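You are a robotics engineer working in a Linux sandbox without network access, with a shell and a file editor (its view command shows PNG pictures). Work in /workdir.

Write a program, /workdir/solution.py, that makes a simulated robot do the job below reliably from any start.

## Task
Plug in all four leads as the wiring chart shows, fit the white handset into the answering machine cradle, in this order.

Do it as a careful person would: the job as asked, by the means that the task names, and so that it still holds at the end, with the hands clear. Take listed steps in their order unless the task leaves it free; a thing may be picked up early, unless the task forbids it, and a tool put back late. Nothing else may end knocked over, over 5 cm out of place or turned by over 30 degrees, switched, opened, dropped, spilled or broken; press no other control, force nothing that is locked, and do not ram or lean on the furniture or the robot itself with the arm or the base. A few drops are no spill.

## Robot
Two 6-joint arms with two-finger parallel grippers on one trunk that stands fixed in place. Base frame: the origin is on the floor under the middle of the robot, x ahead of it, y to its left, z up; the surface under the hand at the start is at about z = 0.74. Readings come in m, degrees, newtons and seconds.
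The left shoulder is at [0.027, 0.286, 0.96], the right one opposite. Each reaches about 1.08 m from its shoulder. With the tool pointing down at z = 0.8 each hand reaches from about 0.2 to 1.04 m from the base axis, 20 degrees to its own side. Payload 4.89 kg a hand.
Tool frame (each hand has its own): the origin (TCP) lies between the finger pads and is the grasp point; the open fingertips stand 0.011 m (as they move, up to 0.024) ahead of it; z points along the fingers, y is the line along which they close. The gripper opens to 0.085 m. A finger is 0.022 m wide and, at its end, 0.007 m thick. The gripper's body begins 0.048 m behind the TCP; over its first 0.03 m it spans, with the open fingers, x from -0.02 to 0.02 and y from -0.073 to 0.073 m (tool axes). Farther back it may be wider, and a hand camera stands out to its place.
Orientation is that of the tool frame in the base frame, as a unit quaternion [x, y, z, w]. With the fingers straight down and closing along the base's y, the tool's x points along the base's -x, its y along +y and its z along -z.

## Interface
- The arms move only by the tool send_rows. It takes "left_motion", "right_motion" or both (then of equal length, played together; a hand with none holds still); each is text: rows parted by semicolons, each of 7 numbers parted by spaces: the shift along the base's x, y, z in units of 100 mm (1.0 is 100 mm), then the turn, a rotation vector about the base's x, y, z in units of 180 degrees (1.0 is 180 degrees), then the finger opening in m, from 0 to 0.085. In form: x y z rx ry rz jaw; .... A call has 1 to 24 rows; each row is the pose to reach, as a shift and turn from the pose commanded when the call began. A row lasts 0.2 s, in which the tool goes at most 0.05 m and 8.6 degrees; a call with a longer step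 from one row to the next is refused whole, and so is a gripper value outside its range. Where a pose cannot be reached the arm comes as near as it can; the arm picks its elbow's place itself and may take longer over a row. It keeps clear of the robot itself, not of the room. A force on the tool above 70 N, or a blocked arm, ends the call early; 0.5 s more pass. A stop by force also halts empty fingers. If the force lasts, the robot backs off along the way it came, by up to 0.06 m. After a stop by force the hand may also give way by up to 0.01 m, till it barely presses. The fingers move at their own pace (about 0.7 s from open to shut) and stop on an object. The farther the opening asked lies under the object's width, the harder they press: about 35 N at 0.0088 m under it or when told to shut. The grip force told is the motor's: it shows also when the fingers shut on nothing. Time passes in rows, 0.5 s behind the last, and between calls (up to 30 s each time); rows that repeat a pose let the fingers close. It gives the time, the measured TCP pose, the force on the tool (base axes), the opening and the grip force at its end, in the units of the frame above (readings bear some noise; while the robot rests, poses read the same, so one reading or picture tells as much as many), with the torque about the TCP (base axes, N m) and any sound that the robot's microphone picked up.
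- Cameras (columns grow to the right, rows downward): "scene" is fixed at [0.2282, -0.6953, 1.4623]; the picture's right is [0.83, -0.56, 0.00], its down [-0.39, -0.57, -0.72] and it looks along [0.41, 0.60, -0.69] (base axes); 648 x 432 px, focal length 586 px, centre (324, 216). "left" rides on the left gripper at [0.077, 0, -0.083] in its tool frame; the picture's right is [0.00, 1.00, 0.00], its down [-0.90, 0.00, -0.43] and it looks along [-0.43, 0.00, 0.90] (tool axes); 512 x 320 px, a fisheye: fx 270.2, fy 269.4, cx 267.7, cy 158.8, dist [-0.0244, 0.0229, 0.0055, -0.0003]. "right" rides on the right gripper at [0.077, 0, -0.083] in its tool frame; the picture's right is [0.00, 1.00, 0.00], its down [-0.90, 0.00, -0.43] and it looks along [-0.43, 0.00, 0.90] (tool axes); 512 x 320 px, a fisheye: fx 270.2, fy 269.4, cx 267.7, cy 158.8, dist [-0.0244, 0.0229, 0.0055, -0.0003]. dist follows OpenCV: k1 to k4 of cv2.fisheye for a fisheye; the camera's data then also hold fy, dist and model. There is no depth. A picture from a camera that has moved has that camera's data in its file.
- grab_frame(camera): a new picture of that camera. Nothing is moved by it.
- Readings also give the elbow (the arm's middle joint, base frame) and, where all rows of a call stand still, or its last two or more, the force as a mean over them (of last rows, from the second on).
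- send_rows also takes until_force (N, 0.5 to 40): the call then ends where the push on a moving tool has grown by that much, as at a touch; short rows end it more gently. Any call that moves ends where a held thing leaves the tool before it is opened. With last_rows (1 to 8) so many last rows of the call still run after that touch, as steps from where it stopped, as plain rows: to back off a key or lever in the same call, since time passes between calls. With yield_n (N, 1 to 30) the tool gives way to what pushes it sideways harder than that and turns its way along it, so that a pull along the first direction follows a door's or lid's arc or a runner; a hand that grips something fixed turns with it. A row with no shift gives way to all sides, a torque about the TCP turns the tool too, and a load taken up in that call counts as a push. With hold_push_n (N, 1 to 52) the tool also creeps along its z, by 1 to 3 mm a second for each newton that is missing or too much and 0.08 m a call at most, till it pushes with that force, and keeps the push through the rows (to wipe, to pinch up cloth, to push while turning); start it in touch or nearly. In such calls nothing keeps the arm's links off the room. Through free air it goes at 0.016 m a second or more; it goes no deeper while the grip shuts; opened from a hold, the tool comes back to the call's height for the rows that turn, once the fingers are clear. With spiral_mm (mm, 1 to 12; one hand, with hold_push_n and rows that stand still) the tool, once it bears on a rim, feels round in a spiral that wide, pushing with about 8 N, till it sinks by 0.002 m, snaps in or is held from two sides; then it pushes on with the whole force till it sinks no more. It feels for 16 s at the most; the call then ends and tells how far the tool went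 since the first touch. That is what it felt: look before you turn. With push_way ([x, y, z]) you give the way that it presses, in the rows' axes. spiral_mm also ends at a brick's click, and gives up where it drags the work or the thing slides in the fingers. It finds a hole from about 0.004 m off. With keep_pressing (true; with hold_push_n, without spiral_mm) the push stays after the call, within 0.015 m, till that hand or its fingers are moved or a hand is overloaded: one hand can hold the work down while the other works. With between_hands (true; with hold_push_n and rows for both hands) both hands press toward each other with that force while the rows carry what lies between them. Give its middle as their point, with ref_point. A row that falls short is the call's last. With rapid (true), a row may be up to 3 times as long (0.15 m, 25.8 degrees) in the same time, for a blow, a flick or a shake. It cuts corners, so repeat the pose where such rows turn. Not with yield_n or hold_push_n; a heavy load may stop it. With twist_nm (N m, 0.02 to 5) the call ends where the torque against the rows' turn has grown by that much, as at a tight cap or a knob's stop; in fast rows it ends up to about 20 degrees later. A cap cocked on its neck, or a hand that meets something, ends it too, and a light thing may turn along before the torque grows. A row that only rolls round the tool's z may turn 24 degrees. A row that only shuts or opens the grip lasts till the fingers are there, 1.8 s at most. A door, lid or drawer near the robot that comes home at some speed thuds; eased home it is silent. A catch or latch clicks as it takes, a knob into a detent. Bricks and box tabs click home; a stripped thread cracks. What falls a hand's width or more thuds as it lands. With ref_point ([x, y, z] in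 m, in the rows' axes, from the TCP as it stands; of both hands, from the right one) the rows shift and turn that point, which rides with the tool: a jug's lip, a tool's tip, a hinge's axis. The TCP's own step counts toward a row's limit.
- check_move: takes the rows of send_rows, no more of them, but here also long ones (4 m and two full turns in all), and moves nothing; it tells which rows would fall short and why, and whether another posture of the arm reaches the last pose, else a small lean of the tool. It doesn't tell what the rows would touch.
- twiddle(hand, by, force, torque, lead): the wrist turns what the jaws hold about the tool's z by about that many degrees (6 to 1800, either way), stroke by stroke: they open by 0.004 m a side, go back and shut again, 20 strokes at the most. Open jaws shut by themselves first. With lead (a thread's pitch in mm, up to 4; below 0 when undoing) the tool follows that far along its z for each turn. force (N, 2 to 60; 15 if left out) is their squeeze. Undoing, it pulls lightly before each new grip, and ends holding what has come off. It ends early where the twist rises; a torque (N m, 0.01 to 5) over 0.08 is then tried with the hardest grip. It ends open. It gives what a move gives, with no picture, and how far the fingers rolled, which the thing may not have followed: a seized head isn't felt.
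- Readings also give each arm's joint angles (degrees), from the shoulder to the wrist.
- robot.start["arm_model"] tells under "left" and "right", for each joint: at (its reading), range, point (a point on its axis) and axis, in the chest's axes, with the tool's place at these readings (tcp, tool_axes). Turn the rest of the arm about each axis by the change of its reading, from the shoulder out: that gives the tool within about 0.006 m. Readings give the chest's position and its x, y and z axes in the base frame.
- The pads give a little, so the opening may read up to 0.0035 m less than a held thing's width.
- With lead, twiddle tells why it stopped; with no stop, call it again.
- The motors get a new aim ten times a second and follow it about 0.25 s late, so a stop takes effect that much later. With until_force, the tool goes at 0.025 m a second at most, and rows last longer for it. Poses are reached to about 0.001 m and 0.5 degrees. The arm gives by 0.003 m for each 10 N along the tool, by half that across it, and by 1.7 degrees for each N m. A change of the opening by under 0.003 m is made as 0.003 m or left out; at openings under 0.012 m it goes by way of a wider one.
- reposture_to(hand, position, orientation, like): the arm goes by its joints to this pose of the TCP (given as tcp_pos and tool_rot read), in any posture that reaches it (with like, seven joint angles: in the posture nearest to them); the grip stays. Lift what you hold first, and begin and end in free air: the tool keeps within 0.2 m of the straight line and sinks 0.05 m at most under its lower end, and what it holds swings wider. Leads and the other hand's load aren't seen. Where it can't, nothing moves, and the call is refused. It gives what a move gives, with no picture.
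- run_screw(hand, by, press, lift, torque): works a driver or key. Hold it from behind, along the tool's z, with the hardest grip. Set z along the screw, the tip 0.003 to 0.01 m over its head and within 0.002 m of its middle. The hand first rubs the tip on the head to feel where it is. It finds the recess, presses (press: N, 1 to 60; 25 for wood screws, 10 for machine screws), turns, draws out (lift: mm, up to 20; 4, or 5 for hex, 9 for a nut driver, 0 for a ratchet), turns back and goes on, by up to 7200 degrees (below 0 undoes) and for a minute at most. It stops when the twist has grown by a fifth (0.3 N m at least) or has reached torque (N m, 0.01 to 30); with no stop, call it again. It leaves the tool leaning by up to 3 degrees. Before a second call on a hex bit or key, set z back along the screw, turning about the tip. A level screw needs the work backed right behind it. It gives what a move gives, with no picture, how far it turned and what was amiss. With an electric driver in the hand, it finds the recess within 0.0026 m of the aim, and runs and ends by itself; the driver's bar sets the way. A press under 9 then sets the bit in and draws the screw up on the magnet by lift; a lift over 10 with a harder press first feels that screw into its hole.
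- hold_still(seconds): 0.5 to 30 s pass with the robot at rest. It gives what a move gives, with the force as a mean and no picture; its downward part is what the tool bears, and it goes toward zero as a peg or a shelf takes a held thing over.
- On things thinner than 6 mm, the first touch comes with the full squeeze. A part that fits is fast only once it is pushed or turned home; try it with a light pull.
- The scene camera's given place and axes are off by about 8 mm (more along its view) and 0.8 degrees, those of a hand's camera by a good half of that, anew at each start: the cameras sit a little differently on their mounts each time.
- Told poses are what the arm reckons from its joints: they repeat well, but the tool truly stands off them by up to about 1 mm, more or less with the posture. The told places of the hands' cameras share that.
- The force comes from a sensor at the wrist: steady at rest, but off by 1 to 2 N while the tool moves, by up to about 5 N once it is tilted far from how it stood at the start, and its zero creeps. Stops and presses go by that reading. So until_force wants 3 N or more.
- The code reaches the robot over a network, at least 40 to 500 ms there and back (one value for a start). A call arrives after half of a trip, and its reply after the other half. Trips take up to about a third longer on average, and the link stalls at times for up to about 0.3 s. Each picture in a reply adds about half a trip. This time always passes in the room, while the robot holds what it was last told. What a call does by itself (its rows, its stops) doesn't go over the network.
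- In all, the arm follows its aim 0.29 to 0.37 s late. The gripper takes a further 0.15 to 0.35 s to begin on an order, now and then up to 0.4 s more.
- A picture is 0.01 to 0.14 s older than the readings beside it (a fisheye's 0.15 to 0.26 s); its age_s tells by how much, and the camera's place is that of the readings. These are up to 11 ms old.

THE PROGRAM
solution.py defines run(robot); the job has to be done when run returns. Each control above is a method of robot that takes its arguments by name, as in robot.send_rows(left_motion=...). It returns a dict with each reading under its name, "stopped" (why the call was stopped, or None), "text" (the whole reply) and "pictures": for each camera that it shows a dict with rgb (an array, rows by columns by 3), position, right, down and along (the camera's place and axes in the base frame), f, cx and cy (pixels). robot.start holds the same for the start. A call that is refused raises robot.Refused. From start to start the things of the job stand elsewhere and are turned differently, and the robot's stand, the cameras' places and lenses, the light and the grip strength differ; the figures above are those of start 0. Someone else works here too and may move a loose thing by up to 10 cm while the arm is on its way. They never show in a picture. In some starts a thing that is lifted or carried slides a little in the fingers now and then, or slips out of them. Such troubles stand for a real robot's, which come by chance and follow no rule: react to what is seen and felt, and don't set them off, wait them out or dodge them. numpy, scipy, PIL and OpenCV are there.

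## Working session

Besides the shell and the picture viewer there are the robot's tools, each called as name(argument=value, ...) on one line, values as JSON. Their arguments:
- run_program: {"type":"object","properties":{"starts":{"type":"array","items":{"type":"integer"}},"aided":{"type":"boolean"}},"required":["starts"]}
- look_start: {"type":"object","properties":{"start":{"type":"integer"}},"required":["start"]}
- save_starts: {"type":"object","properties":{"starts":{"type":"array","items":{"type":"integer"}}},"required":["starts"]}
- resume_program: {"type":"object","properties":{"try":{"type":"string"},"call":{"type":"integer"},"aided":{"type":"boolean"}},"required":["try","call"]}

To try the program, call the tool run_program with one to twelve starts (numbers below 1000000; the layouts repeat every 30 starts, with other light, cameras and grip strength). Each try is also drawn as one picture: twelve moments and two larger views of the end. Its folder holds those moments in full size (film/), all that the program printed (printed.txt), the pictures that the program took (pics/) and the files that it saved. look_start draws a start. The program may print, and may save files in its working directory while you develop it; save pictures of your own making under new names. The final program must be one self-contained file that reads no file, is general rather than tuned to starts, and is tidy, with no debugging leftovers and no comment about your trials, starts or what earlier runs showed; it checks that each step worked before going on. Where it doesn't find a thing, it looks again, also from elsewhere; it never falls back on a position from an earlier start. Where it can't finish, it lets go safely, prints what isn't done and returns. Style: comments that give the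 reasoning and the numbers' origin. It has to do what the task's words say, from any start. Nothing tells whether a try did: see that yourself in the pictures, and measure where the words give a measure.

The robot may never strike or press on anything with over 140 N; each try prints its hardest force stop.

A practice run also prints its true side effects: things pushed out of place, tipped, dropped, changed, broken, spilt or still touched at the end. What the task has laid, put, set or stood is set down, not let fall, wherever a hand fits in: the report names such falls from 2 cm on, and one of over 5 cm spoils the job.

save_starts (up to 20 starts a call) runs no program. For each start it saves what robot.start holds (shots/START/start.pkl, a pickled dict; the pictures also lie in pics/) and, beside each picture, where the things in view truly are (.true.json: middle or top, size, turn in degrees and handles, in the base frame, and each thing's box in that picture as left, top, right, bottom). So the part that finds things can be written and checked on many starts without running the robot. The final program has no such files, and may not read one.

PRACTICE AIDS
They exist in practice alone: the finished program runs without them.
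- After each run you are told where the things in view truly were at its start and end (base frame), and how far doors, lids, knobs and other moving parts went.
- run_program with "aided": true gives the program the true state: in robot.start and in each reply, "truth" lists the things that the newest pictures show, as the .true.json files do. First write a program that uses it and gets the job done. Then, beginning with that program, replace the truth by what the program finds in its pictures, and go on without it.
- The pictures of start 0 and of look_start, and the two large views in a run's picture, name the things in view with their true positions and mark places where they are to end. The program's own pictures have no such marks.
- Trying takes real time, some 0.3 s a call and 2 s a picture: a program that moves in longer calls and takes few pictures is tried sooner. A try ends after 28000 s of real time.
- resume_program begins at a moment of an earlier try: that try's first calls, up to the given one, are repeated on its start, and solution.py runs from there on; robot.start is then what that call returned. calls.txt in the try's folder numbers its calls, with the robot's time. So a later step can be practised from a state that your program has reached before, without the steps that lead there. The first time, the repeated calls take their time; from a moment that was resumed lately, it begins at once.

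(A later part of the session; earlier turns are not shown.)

View /workdir/view/a.png

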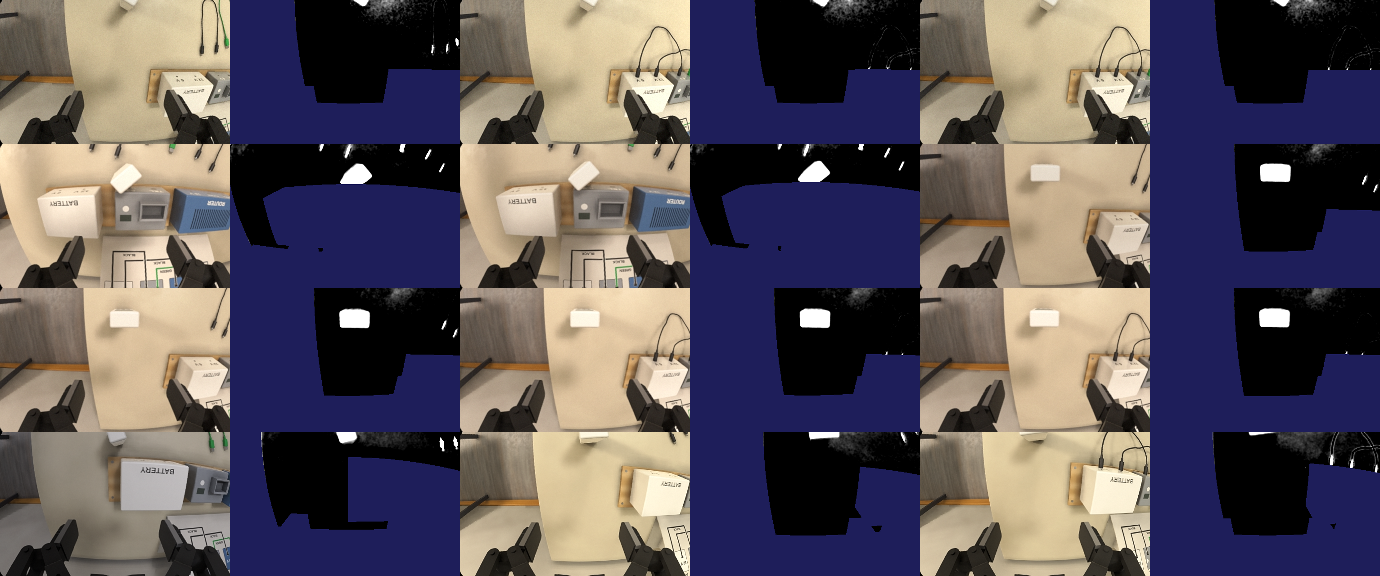

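run_program(starts=[84,85,86,87,93,94,96,101,88,89,90,92], aided=true)

```text
start 84: the program ran to its end; ended at 600 s after 268 calls; force stops 0; side effects: none; picture: runs/013_start84/film.png
truly, at the start (base frame, m): grey lead middle [0.702, 0.401, 0.743]; grey plug middle [0.811, 0.381, 0.746], turned -120.0 degrees; grey plug middle [0.775, 0.318, 0.746], turned -120.0 degrees; green lead middle [0.705, -0.036, 0.743]; green plug middle [0.815, -0.038, 0.746], turned -110.0 degrees; green plug middle [0.79, -0.106, 0.746], turned -110.0 degrees; black lead middle [0.677, 0.188, 0.743]; black plug middle [0.783, 0.166, 0.746], turned -122.0 degrees; black plug middle [0.746, 0.104, 0.746], turned -122.0 degrees; black lead middle [0.699, -0.261, 0.743]; black plug middle [0.78, -0.19, 0.746], turned -67.0 degrees; black plug middle [0.809, -0.256, 0.746], turned -67.0 degrees; white handset middle [0.701, -0.326, 0.814], turned 100.0 degrees; answering machine cradle top [0.942, -0.051, 0.824], turned -90.0 degrees
truly, at the end (base frame, m): grey lead middle [0.791, 0.277, 0.766]; grey plug middle [0.89, 0.34, 0.788], turned -90.0 degrees; grey plug middle [0.89, 0.215, 0.788], turned -90.0 degrees; green lead middle [0.798, 0.052, 0.765]; green plug middle [0.89, 0.144, 0.788], turned -90.0 degrees; green plug middle [0.89, -0.039, 0.788], turned -90.0 degrees; black lead middle [0.827, -0.07, 0.78]; black plug middle [0.888, 0.074, 0.788], turned -90.0 degrees; black plug middle [0.888, -0.215, 0.788], turned -91.0 degrees; black lead middle [0.798, -0.192, 0.765]; black plug middle [0.888, -0.103, 0.788], turned -90.0 degrees; black plug middle [0.888, -0.285, 0.788], turned -90.0 degrees; white handset middle [0.941, -0.05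, 0.898], turned -90.0 degrees; answering machine cradle top [0.942, -0.051, 0.824], turned -90.0 degrees
All leads and the handset are in.
real 631 cpu 16 sim 599.3 pics 68 {'grasp_plug': 9, 'insert': 8, 'lay_plug': 1, 'park': 1, 'cradle': 1} []

start 85: the program ran to its end; ended at 504 s after 273 calls; force stops 0; side effects: none; picture: runs/013_start85/film.png
truly, at the start (base frame, m): grey lead middle [0.481, 0.293, 0.742]; grey plug middle [0.564, 0.366, 0.746], turned -67.0 degrees; grey plug middle [0.591, 0.299, 0.746], turned -67.0 degrees; green lead middle [0.551, 0.055, 0.743]; green plug middle [0.659, 0.077, 0.746], turned -97.0 degrees; green plug middle [0.65, 0.006, 0.746], turned -97.0 degrees; black lead middle [0.586, 0.169, 0.743]; black plug middle [0.651, 0.257, 0.746], turned -56.0 degrees; black plug middle [0.691, 0.197, 0.746], turned -56.0 degrees; black lead middle [0.582, -0.124, 0.743]; black plug middle [0.677, -0.07, 0.746], turned -80.0 degrees; black plug middle [0.69, -0.141, 0.746], turned -80.0 degrees; white handset middle [0.721, -0.232, 0.814], turned 175.0 degrees; answering machine cradle top [0.8, 0.02, 0.824], turned -90.0 degrees
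truly, at the end (base frame, m): grey lead middle [0.65, 0.348, 0.765]; grey plug middle [0.749, 0.41, 0.788], turned -90.0 degrees; grey plug middle [0.748, 0.285, 0.787], turned -90.0 degrees; green lead middle [0.656, 0.123, 0.765]; green plug middle [0.748, 0.215, 0.788], turned -89.0 degrees; green plug middle [0.748, 0.032, 0.788], turned -90.0 degrees; black lead middle [0.685, 0.001, 0.78]; black plug middle [0.747, 0.145, 0.788], turned -90.0 degrees; black plug middle [0.747, -0.144, 0.788], turned -91.0 degrees; black lead middle [0.656, -0.123, 0.764]; black plug middle [0.747, -0.032, 0.788], turned -90.0 degrees; black plug middle [0.747, -0.215, 0.788], turned -90.0 degrees; white handset middle [0.8, 0.02, 0.898], turned -90.0 degrees; answering machine cradle top [0.8, 0.02, 0.824], turned -90.0 degrees
All leads and the handset are in.
real 586 cpu 15 sim 503.5 pics 70 {'grasp_plug': 9, 'insert': 8, 'lay_plug': 1, 'park': 1, 'cradle': 1} []

start 86: the program ran to its end; ended at 522 s after 275 calls; force stops 0; side effects: none; picture: runs/013_start86/film.png
truly, at the start (base frame, m): grey lead middle [0.465, 0.336, 0.743]; grey plug middle [0.558, 0.396, 0.746], turned -76.0 degrees; grey plug middle [0.575, 0.326, 0.746], turned -76.0 degrees; green lead middle [0.536, -0.005, 0.743]; green plug middle [0.641, -0.037, 0.746], turned -126.0 degrees; green plug middle [0.599, -0.095, 0.746], turned -126.0 degrees; black lead middle [0.508, 0.237, 0.743]; black plug middle [0.616, 0.243, 0.746], turned -106.0 degrees; black plug middle [0.597, 0.174, 0.746], turned -106.0 degrees; black lead middle [0.514, -0.24, 0.743]; black plug middle [0.59, -0.163, 0.746], turned -64.0 degrees; black plug middle [0.621, -0.227, 0.746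], turned -64.0 degrees; white handset middle [0.732, -0.413, 0.814], turned 60.0 degrees; answering machine cradle top [0.73, -0.05, 0.824], turned -90.0 degrees
truly, at the end (base frame, m): grey lead middle [0.579, 0.277, 0.765]; grey plug middle [0.678, 0.339, 0.788], turned -90.0 degrees; grey plug middle [0.678, 0.214, 0.788], turned -90.0 degrees; green lead middle [0.586, 0.052, 0.765]; green plug middle [0.678, 0.144, 0.788], turned -90.0 degrees; green plug middle [0.678, -0.039, 0.788], turned -90.0 degrees; black lead middle [0.615, -0.07, 0.78]; black plug middle [0.676, 0.075, 0.788], turned -91.0 degrees; black plug middle [0.676, -0.215, 0.788], turned -91.0 degrees; black lead middle [0.585, -0.194, 0.764]; black plug middle [0.676, -0.103, 0.787], turned -89.0 degrees; black plug middle [0.676, -0.285, 0.788], turned -90.0 degrees; white handset middle [0.73, -0.051, 0.898], turned -90.0 degrees; answering machine cradle top [0.73, -0.05, 0.824], turned -90.0 degrees
All leads and the handset are in.
real 604 cpu 15 sim 521.5 pics 70 {'grasp_plug': 9, 'insert': 8, 'lay_plug': 1, 'park': 1, 'cradle': 1} []

start 87: the program ran to its end; ended at 467 s after 267 calls; force stops 0; side effects: none; picture: runs/013_start87/film.png
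truly, at the start (base frame, m): grey lead middle [0.566, 0.241, 0.743]; grey plug middle [0.667, 0.286, 0.746], turned -85.0 degrees; grey plug middle [0.673, 0.214, 0.746], turned -85.0 degrees; green lead middle [0.579, -0.149, 0.743]; green plug middle [0.673, -0.091, 0.746], turned -77.0 degrees; green plug middle [0.689, -0.162, 0.746], turned -77.0 degrees; black lead middle [0.557, -0.006, 0.743]; black plug middle [0.646, 0.055, 0.746], turned -75.0 degrees; black plug middle [0.665, -0.015, 0.746], turned -75.0 degrees; black lead middle [0.554, -0.278, 0.743]; black plug middle [0.654, -0.235, 0.746], turned -86.0 degrees; black plug middle [0.659, -0.307, 0.746], turned -86.0 degrees; white handset middle [0.722, -0.476, 0.814], turned -4.0 degrees; answering machine cradle top [0.836, -0.157, 0.824], turned -90.0 degrees
truly, at the end (base frame, m): grey lead middle [0.685, 0.171, 0.766]; grey plug middle [0.784, 0.233, 0.788], turned -90.0 degrees; grey plug middle [0.784, 0.108, 0.788], turned -90.0 degrees; green lead middle [0.692, -0.053, 0.765]; green plug middle [0.784, 0.038, 0.788], turned -90.0 degrees; green plug middle [0.784, -0.145, 0.788], turned -90.0 degrees; black lead middle [0.72, -0.176, 0.779]; black plug middle [0.782, -0.032, 0.788], turned -90.0 degrees; black plug middle [0.782, -0.321, 0.788], turned -91.0 degrees; black lead middle [0.691, -0.3, 0.764]; black plug middle [0.782, -0.208, 0.787], turned -90.0 degrees; black plug middle [0.782, -0.391, 0.787], turned -90.0 degrees; white handset middle [0.836, -0.158, 0.898], turned -90.0 degrees; answering machine cradle top [0.836, -0.157, 0.824], turned -90.0 degrees
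All leads and the handset are in.
real 554 cpu 15 sim 466.7 pics 68 {'grasp_plug': 9, 'insert': 8, 'lay_plug': 1, 'park': 1, 'cradle': 1} []

start 93: the program ran to its end; ended at 519 s after 271 calls; force stops 0; side effects: none; picture: runs/013_start93/film.png
truly, at the start (base frame, m): grey lead middle [0.454, 0.424, 0.742]; grey plug middle [0.555, 0.468, 0.746], turned -85.0 degrees; grey plug middle [0.561, 0.396, 0.746], turned -85.0 degrees; green lead middle [0.498, 0.153, 0.743]; green plug middle [0.608, 0.15, 0.746], turned -110.0 degrees; green plug middle [0.583, 0.082, 0.746], turned -110.0 degrees; black lead middle [0.562, 0.311, 0.743]; black plug middle [0.655, 0.366, 0.746], turned -79.0 degrees; black plug middle [0.669, 0.295, 0.746], turned -79.0 degrees; black lead middle [0.46, -0.048, 0.743]; black plug middle [0.568, -0.064, 0.746], turned -118.0 degrees; black plug middle [0.534, -0.127, 0.746], turned -118.0 degrees; white handset middle [0.591, -0.211, 0.814], turned -175.0 degrees; answering machine cradle top [0.765, 0.056, 0.824], turned -90.0 degrees
truly, at the end (base frame, m): grey lead middle [0.614, 0.383, 0.766]; grey plug middle [0.713, 0.445, 0.788], turned -90.0 degrees; grey plug middle [0.713, 0.321, 0.788], turned -90.0 degrees; green lead middle [0.621, 0.159, 0.765]; green plug middle [0.713, 0.25, 0.788], turned -90.0 degrees; green plug middle [0.713, 0.067, 0.788], turned -90.0 degrees; black lead middle [0.65, 0.036, 0.78]; black plug middle [0.711, 0.18, 0.788], turned -90.0 degrees; black plug middle [0.711, -0.109, 0.788], turned -91.0 degrees; black lead middle [0.621, -0.088, 0.764]; black plug middle [0.711, 0.003, 0.788], turned -90.0 degrees; black plug middle [0.711, -0.179, 0.788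], turned -90.0 degrees; white handset middle [0.765, 0.056, 0.898], turned -90.0 degrees; answering machine cradle top [0.765, 0.056, 0.824], turned -90.0 degrees
All leads and the handset are in.
real 622 cpu 15 sim 519.1 pics 70 {'grasp_plug': 9, 'insert': 8, 'lay_plug': 1, 'park': 1, 'cradle': 1} []

start 94: the program ran to its end; ended at 493 s after 275 calls; force stops 0; side effects: none; picture: runs/013_start94/film.png
truly, at the start (base frame, m): grey lead middle [0.513, 0.491, 0.743]; grey plug middle [0.618, 0.46, 0.746], turned -125.0 degrees; grey plug middle [0.577, 0.401, 0.746], turned -125.0 degrees; green lead middle [0.557, 0.072, 0.743]; green plug middle [0.667, 0.084, 0.746], turned -103.0 degrees; green plug middle [0.651, 0.014, 0.746], turned -103.0 degrees; black lead middle [0.535, 0.278, 0.743]; black plug middle [0.626, 0.337, 0.746], turned -77.0 degrees; black plug middle [0.643, 0.267, 0.746], turned -77.0 degrees; black lead middle [0.511, -0.103, 0.743]; black plug middle [0.603, -0.044, 0.746], turned -77.0 degrees; black plug middle [0.619, -0.114, 0.746], turned -77.0 degrees; white handset middle [0.511, -0.295, 0.814], turned -19.0 degrees; answering machine cradle top [0.765, 0.056, 0.824], turned -90.0 degrees
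truly, at the end (base frame, m): grey lead middle [0.614, 0.384, 0.767]; grey plug middle [0.713, 0.446, 0.788], turned -90.0 degrees; grey plug middle [0.713, 0.321, 0.788], turned -90.0 degrees; green lead middle [0.621, 0.159, 0.765]; green plug middle [0.713, 0.251, 0.788], turned -90.0 degrees; green plug middle [0.713, 0.067, 0.788], turned -90.0 degrees; black lead middle [0.65, 0.036, 0.78]; black plug middle [0.711, 0.181, 0.788], turned -90.0 degrees; black plug middle [0.711, -0.109, 0.788], turned -91.0 degrees; black lead middle [0.621, -0.087, 0.764]; black plug middle [0.711, 0.004, 0.788], turned -90.0 degrees; black plug middle [0.711, -0.179, 0.788], turned -90.0 degrees; white handset middle [0.765, 0.055, 0.898], turned -90.0 degrees; answering machine cradle top [0.765, 0.056, 0.824], turned -90.0 degrees
All leads and the handset are in.
real 575 cpu 16 sim 492.5 pics 72 {'grasp_plug': 9, 'insert': 8, 'lay_plug': 1, 'park': 1, 'cradle': 1} []

start 96: the program ran to its end; ended at 570 s after 272 calls; force stops 0; side effects: none; picture: runs/013_start96/film.png
truly, at the start (base frame, m): grey lead middle [0.496, 0.333, 0.743]; grey plug middle [0.602, 0.362, 0.746], turned -94.0 degrees; grey plug middle [0.597, 0.29, 0.746], turned -94.0 degrees; green lead middle [0.54, -0.088, 0.743]; green plug middle [0.621, -0.014, 0.746], turned -67.0 degrees; green plug middle [0.65, -0.08, 0.746], turned -67.0 degrees; black lead middle [0.528, 0.141, 0.743]; black plug middle [0.632, 0.171, 0.746], turned -94.0 degrees; black plug middle [0.628, 0.099, 0.746], turned -94.0 degrees; black lead middle [0.502, -0.292, 0.743]; black plug middle [0.592, -0.231, 0.746], turned -75.0 degrees; black plug middle [0.611, -0.3, 0.746],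 turned -75.0 degrees; white handset middle [0.578, -0.47, 0.814], turned -164.0 degrees; answering machine cradle top [0.765, -0.086, 0.824], turned -90.0 degrees
truly, at the end (base frame, m): grey lead middle [0.614, 0.242, 0.765]; grey plug middle [0.713, 0.304, 0.788], turned -90.0 degrees; grey plug middle [0.713, 0.179, 0.788], turned -90.0 degrees; green lead middle [0.621, 0.017, 0.765]; green plug middle [0.713, 0.109, 0.788], turned -89.0 degrees; green plug middle [0.713, -0.074, 0.788], turned -90.0 degrees; black lead middle [0.649, -0.106, 0.779]; black plug middle [0.711, 0.039, 0.788], turned -89.0 degrees; black plug middle [0.711, -0.251, 0.788], turned -91.0 degrees; black lead middle [0.621, -0.229, 0.765]; black plug middle [0.711, -0.138, 0.788], turned -90.0 degrees; black plug middle [0.711, -0.321, 0.788], turned -90.0 degrees; white handset middle [0.766, -0.085, 0.898], turned -90.0 degrees; answering machine cradle top [0.765, -0.086, 0.824], turned -90.0 degrees
All leads and the handset are in.
real 627 cpu 15 sim 569.4 pics 70 {'grasp_plug': 9, 'insert': 8, 'lay_plug': 1, 'park': 1, 'cradle': 1} []

start 101: the program ran to its end; ended at 533 s after 269 calls; force stops 0; side effects: none; picture: runs/013_start101/film.png
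truly, at the start (base frame, m): grey lead middle [0.512, 0.519, 0.743]; grey plug middle [0.622, 0.511, 0.746], turned -113.0 degrees; grey plug middle [0.594, 0.445, 0.746], turned -113.0 degrees; green lead middle [0.515, 0.152, 0.743]; green plug middle [0.624, 0.173, 0.746], turned -98.0 degrees; green plug middle [0.613, 0.102, 0.746], turned -98.0 degrees; black lead middle [0.591, 0.317, 0.743]; black plug middle [0.689, 0.364, 0.746], turned -84.0 degrees; black plug middle [0.697, 0.293, 0.746], turned -84.0 degrees; black lead middle [0.559, -0.086, 0.743]; black plug middle [0.663, -0.054, 0.746], turned -92.0 degrees; black plug middle [0.66, -0.126, 0.746], turned -92.0 degrees; white handset middle [0.682, -0.238, 0.814], turned -142.0 degrees; answering machine cradle top [0.8, 0.091, 0.824], turned -90.0 degrees
truly, at the end (base frame, m): grey lead middle [0.649, 0.419, 0.767]; grey plug middle [0.748, 0.481, 0.788], turned -90.0 degrees; grey plug middle [0.748, 0.356, 0.788], turned -90.0 degrees; green lead middle [0.656, 0.194, 0.764]; green plug middle [0.748, 0.286, 0.788], turned -90.0 degrees; green plug middle [0.748, 0.103, 0.788], turned -90.0 degrees; black lead middle [0.685, 0.071, 0.779]; black plug middle [0.747, 0.216, 0.788], turned -90.0 degrees; black plug middle [0.747, -0.074, 0.788], turned -91.0 degrees; black lead middle [0.656, -0.053, 0.765]; black plug middle [0.747, 0.039, 0.788], turned -90.0 degrees; black plug middle [0.747, -0.144, 0.788], turned -90.0 degrees; white handset middle [0.8, 0.091, 0.898], turned -90.0 degrees; answering machine cradle top [0.8, 0.091, 0.824], turned -90.0 degrees
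All leads and the handset are in.
real 618 cpu 15 sim 533.0 pics 69 {'grasp_plug': 9, 'insert': 8, 'lay_plug': 1, 'park': 1, 'cradle': 1} []

start 88: the program ran to its end; ended at 1179 s after 639 calls; force stops 4, the hardest at 107 N; side effects: none; picture: runs/013_start88/film.png
truly, at the start (base frame, m): grey lead middle [0.601, 0.52, 0.743]; grey plug middle [0.711, 0.514, 0.746], turned -112.0 degrees; grey plug middle [0.684, 0.447, 0.746], turned -112.0 degrees; green lead middle [0.609, 0.042, 0.744]; green plug middle [0.703, 0.102, 0.746], turned -75.0 degrees; green plug middle [0.717, 0.031, 0.746], turned -77.0 degrees; black lead middle [0.561, 0.234, 0.743]; black plug middle [0.669, 0.22, 0.746], turned -117.0 degrees; black plug middle [0.637, 0.156, 0.746], turned -117.0 degrees; black lead middle [0.516, 0.004, 0.742]; black plug middle [0.622, -0.018, 0.747], turned -126.0 degrees; black plug middle [0.585, -0.081, 0.746], turned -122.0 degrees; white handset middle [0.752, -0.192, 0.814], turned -112.0 degrees; answering machine cradle top [0.836, 0.056, 0.824], turned -90.0 degrees
truly, at the end (base frame, m): grey lead middle [0.685, 0.383, 0.766]; grey plug middle [0.784, 0.446, 0.788], turned -90.0 degrees; grey plug middle [0.784, 0.321, 0.788], turned -90.0 degrees; green lead middle [0.703, 0.135, 0.778]; green plug middle [0.784, 0.25, 0.788], turned -88.0 degrees; green plug middle [0.782, 0.067, 0.788], turned -87.0 degrees; black lead middle [0.556, 0.317, 0.743]; black plug middle [0.645, 0.237, 0.746], turned -143.0 degrees; black plug middle [0.58, 0.231, 0.746], turned -133.0 degrees; black lead middle [0.688, -0.064, 0.764]; black plug middle [0.727, 0.06, 0.802], turned -72.0 degrees; black plug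 middle [0.782, -0.179, 0.789], turned -90.0 degrees; white handset middle [0.837, 0.055, 0.898], turned -90.0 degrees; answering machine cradle top [0.836, 0.056, 0.824], turned -90.0 degrees
Not done: no plug is home in router 12 V; no plug is home in machine 6 V; no plug is home in battery 12 V
real 1248 cpu 59 sim 1179.1 pics 233 {'grasp_plug': 32, 'insert': 5, 'lay_plug': 5, 'park': 1, 'cradle': 1} ['240:loose_plugs:stops so far: 1, the hardest at 91 N', '240:loose_plugs:stopped in row 5 (right hand): the force on the tool passed its limit ', '242:loose_plugs:stops so far: 2, the hardest at 105 N', '242:loose_plugs:stopped in row 4 (right hand): the force on the tool passed its limit ', '244:loose_plugs:stops so far: 3, the hardest at 107 N', '244:loose_plugs:stopped in row 4 (right hand): the force on the tool passed its limit ']

start 89: the program ran to its end; ended at 611 s after 296 calls; force stops 0; side effects: none; picture: runs/013_start89/film.png
truly, at the start (base frame, m): grey lead middle [0.577, 0.227, 0.743]; grey plug middle [0.675, 0.278, 0.746], turned -82.0 degrees; grey plug middle [0.686, 0.207, 0.746], turned -82.0 degrees; green lead middle [0.559, -0.093, 0.743]; green plug middle [0.668, -0.082, 0.746], turned -104.0 degrees; green plug middle [0.652, -0.152, 0.746], turned -104.0 degrees; black lead middle [0.605, 0.086, 0.743]; black plug middle [0.713, 0.073, 0.746], turned -116.0 degrees; black plug middle [0.681, 0.009, 0.746], turned -116.0 degrees; black lead middle [0.591, -0.238, 0.743]; black plug middle [0.7, -0.236, 0.746], turned -108.0 degrees; black plug middle [0.677, -0.304, 0.746], turned -108.0 degrees; white handset middle [0.759, -0.22, 0.814], turned 131.0 degrees; answering machine cradle top [0.836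, -0.157, 0.824], turned -90.0 degrees
truly, at the end (base frame, m): grey lead middle [0.685, 0.171, 0.766]; grey plug middle [0.784, 0.233, 0.788], turned -90.0 degrees; grey plug middle [0.784, 0.108, 0.788], turned -90.0 degrees; green lead middle [0.692, -0.053, 0.765]; green plug middle [0.784, 0.039, 0.788], turned -90.0 degrees; green plug middle [0.784, -0.144, 0.788], turned -90.0 degrees; black lead middle [0.72, -0.176, 0.78]; black plug middle [0.782, -0.032, 0.788], turned -90.0 degrees; black plug middle [0.782, -0.321, 0.788], turned -91.0 degrees; black lead middle [0.692, -0.3, 0.765]; black plug middle [0.782, -0.209, 0.788], turned -90.0 degrees; black plug middle [0.782, -0.391, 0.788], turned -90.0 degrees; white handset middle [0.835, -0.157, 0.898], turned -90.0 degrees; answering machine cradle top [0.836, -0.157, 0.824], turned -90.0 degrees
All leads and the handset are in.
real 671 cpu 18 sim 611.0 pics 80 {'grasp_plug': 9, 'insert': 8, 'lay_plug': 1, 'park': 1, 'cradle': 2} ['263:cradle:stopped in row 4 (right hand): the held thing left the tool']

start 90: the program ran to its end; ended at 481 s after 268 calls; force stops 0; side effects: none; picture: runs/013_start90/film.png
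truly, at the start (base frame, m): grey lead middle [0.512, 0.328, 0.742]; grey plug middle [0.616, 0.291, 0.746], turned -128.0 degrees; grey plug middle [0.571, 0.235, 0.746], turned -128.0 degrees; green lead middle [0.57, -0.11, 0.743]; green plug middle [0.644, -0.029, 0.746], turned -61.0 degrees; green plug middle [0.678, -0.092, 0.746], turned -61.0 degrees; black lead middle [0.582, 0.064, 0.743]; black plug middle [0.677, 0.118, 0.746], turned -79.0 degrees; black plug middle [0.69, 0.048, 0.746], turned -80.0 degrees; black lead middle [0.61, -0.194, 0.743]; black plug middle [0.706, -0.143, 0.746], turned -82.0 degrees; black plug middle [0.717, -0.214, 0.746], turned -82.0 degrees; white handset middle [0.589, -0.467, 0.814], turned -33.0 degrees; answering machine cradle top [0.836, -0.086, 0.824], turned -90.0 degrees
truly, at the end (base frame, m): grey lead middle [0.685, 0.242, 0.765]; grey plug middle [0.784, 0.304, 0.788], turned -90.0 degrees; grey plug middle [0.784, 0.179, 0.788], turned -90.0 degrees; green lead middle [0.692, 0.017, 0.765]; green plug middle [0.784, 0.109, 0.788], turned -90.0 degrees; green plug middle [0.784, -0.074, 0.788], turned -90.0 degrees; black lead middle [0.72, -0.105, 0.779]; black plug middle [0.782, 0.039, 0.788], turned -90.0 degrees; black plug middle [0.782, -0.25, 0.788], turned -91.0 degrees; black lead middle [0.692, -0.229, 0.765]; black plug middle [0.782, -0.138, 0.787], turned -90.0 degrees; black plug middle [0.782, -0.321, 0.788], turned -90.0 degrees; white handset middle [0.836, -0.085, 0.898], turned -90.0 degrees; answering machine cradle top [0.836, -0.086, 0.824], turned -90.0 degrees
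All leads and the handset are in.
real 566 cpu 15 sim 480.6 pics 68 {'grasp_plug': 9, 'insert': 8, 'lay_plug': 1, 'park': 1, 'cradle': 1} []

start 92: the program ran to its end; ended at 510 s after 291 calls; force stops 0; side effects: none; picture: runs/013_start92/film.png
truly, at the start (base frame, m): grey lead middle [0.352, 0.325, 0.743]; grey plug middle [0.456, 0.361, 0.746], turned -90.0 degrees; grey plug middle [0.456, 0.289, 0.746], turned -90.0 degrees; green lead middle [0.371, -0.055, 0.743]; green plug middle [0.469, 0.015, 0.746], turned -66.0 degrees; green plug middle [0.471, -0.066, 0.746], turned -69.0 degrees; black lead middle [0.43, 0.241, 0.743]; black plug middle [0.54, 0.226, 0.746], turned -122.0 degrees; black plug middle [0.503, 0.165, 0.746], turned -122.0 degrees; black lead middle [0.44, -0.139, 0.743]; black plug middle [0.544, -0.1, 0.746], turned -83.0 degrees; black plug middle [0.54, -0.171, 0.746], turned -90.0 degrees; white handset middle [0.525, -0.386, 0.814], turned 89.0 degrees; answering machine cradle top [0.659, -0.05, 0.824], turned -90.0 degrees
truly, at the end (base frame, m): grey lead middle [0.508, 0.277, 0.766]; grey plug middle [0.607, 0.34, 0.788], turned -90.0 degrees; grey plug middle [0.607, 0.214, 0.788], turned -90.0 degrees; green lead middle [0.515, 0.053, 0.765]; green plug middle [0.607, 0.144, 0.788], turned -90.0 degrees; green plug middle [0.607, -0.038, 0.788], turned -90.0 degrees; black lead middle [0.544, -0.07, 0.78]; black plug middle [0.605, 0.075, 0.788], turned -90.0 degrees; black plug middle [0.605, -0.215, 0.788], turned -91.0 degrees; black lead middle [0.515, -0.194, 0.765]; black plug middle [0.605, -0.102, 0.788], turned -90.0 degrees; black plug middle [0.605, -0.285, 0.788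], turned -90.0 degrees; white handset middle [0.658, -0.051, 0.898], turned -90.0 degrees; answering machine cradle top [0.659, -0.05, 0.824], turned -90.0 degrees
All leads and the handset are in.
real 617 cpu 18 sim 510.2 pics 74 {'grasp_plug': 10, 'insert': 8, 'lay_plug': 2, 'park': 1, 'cradle': 1} []
```

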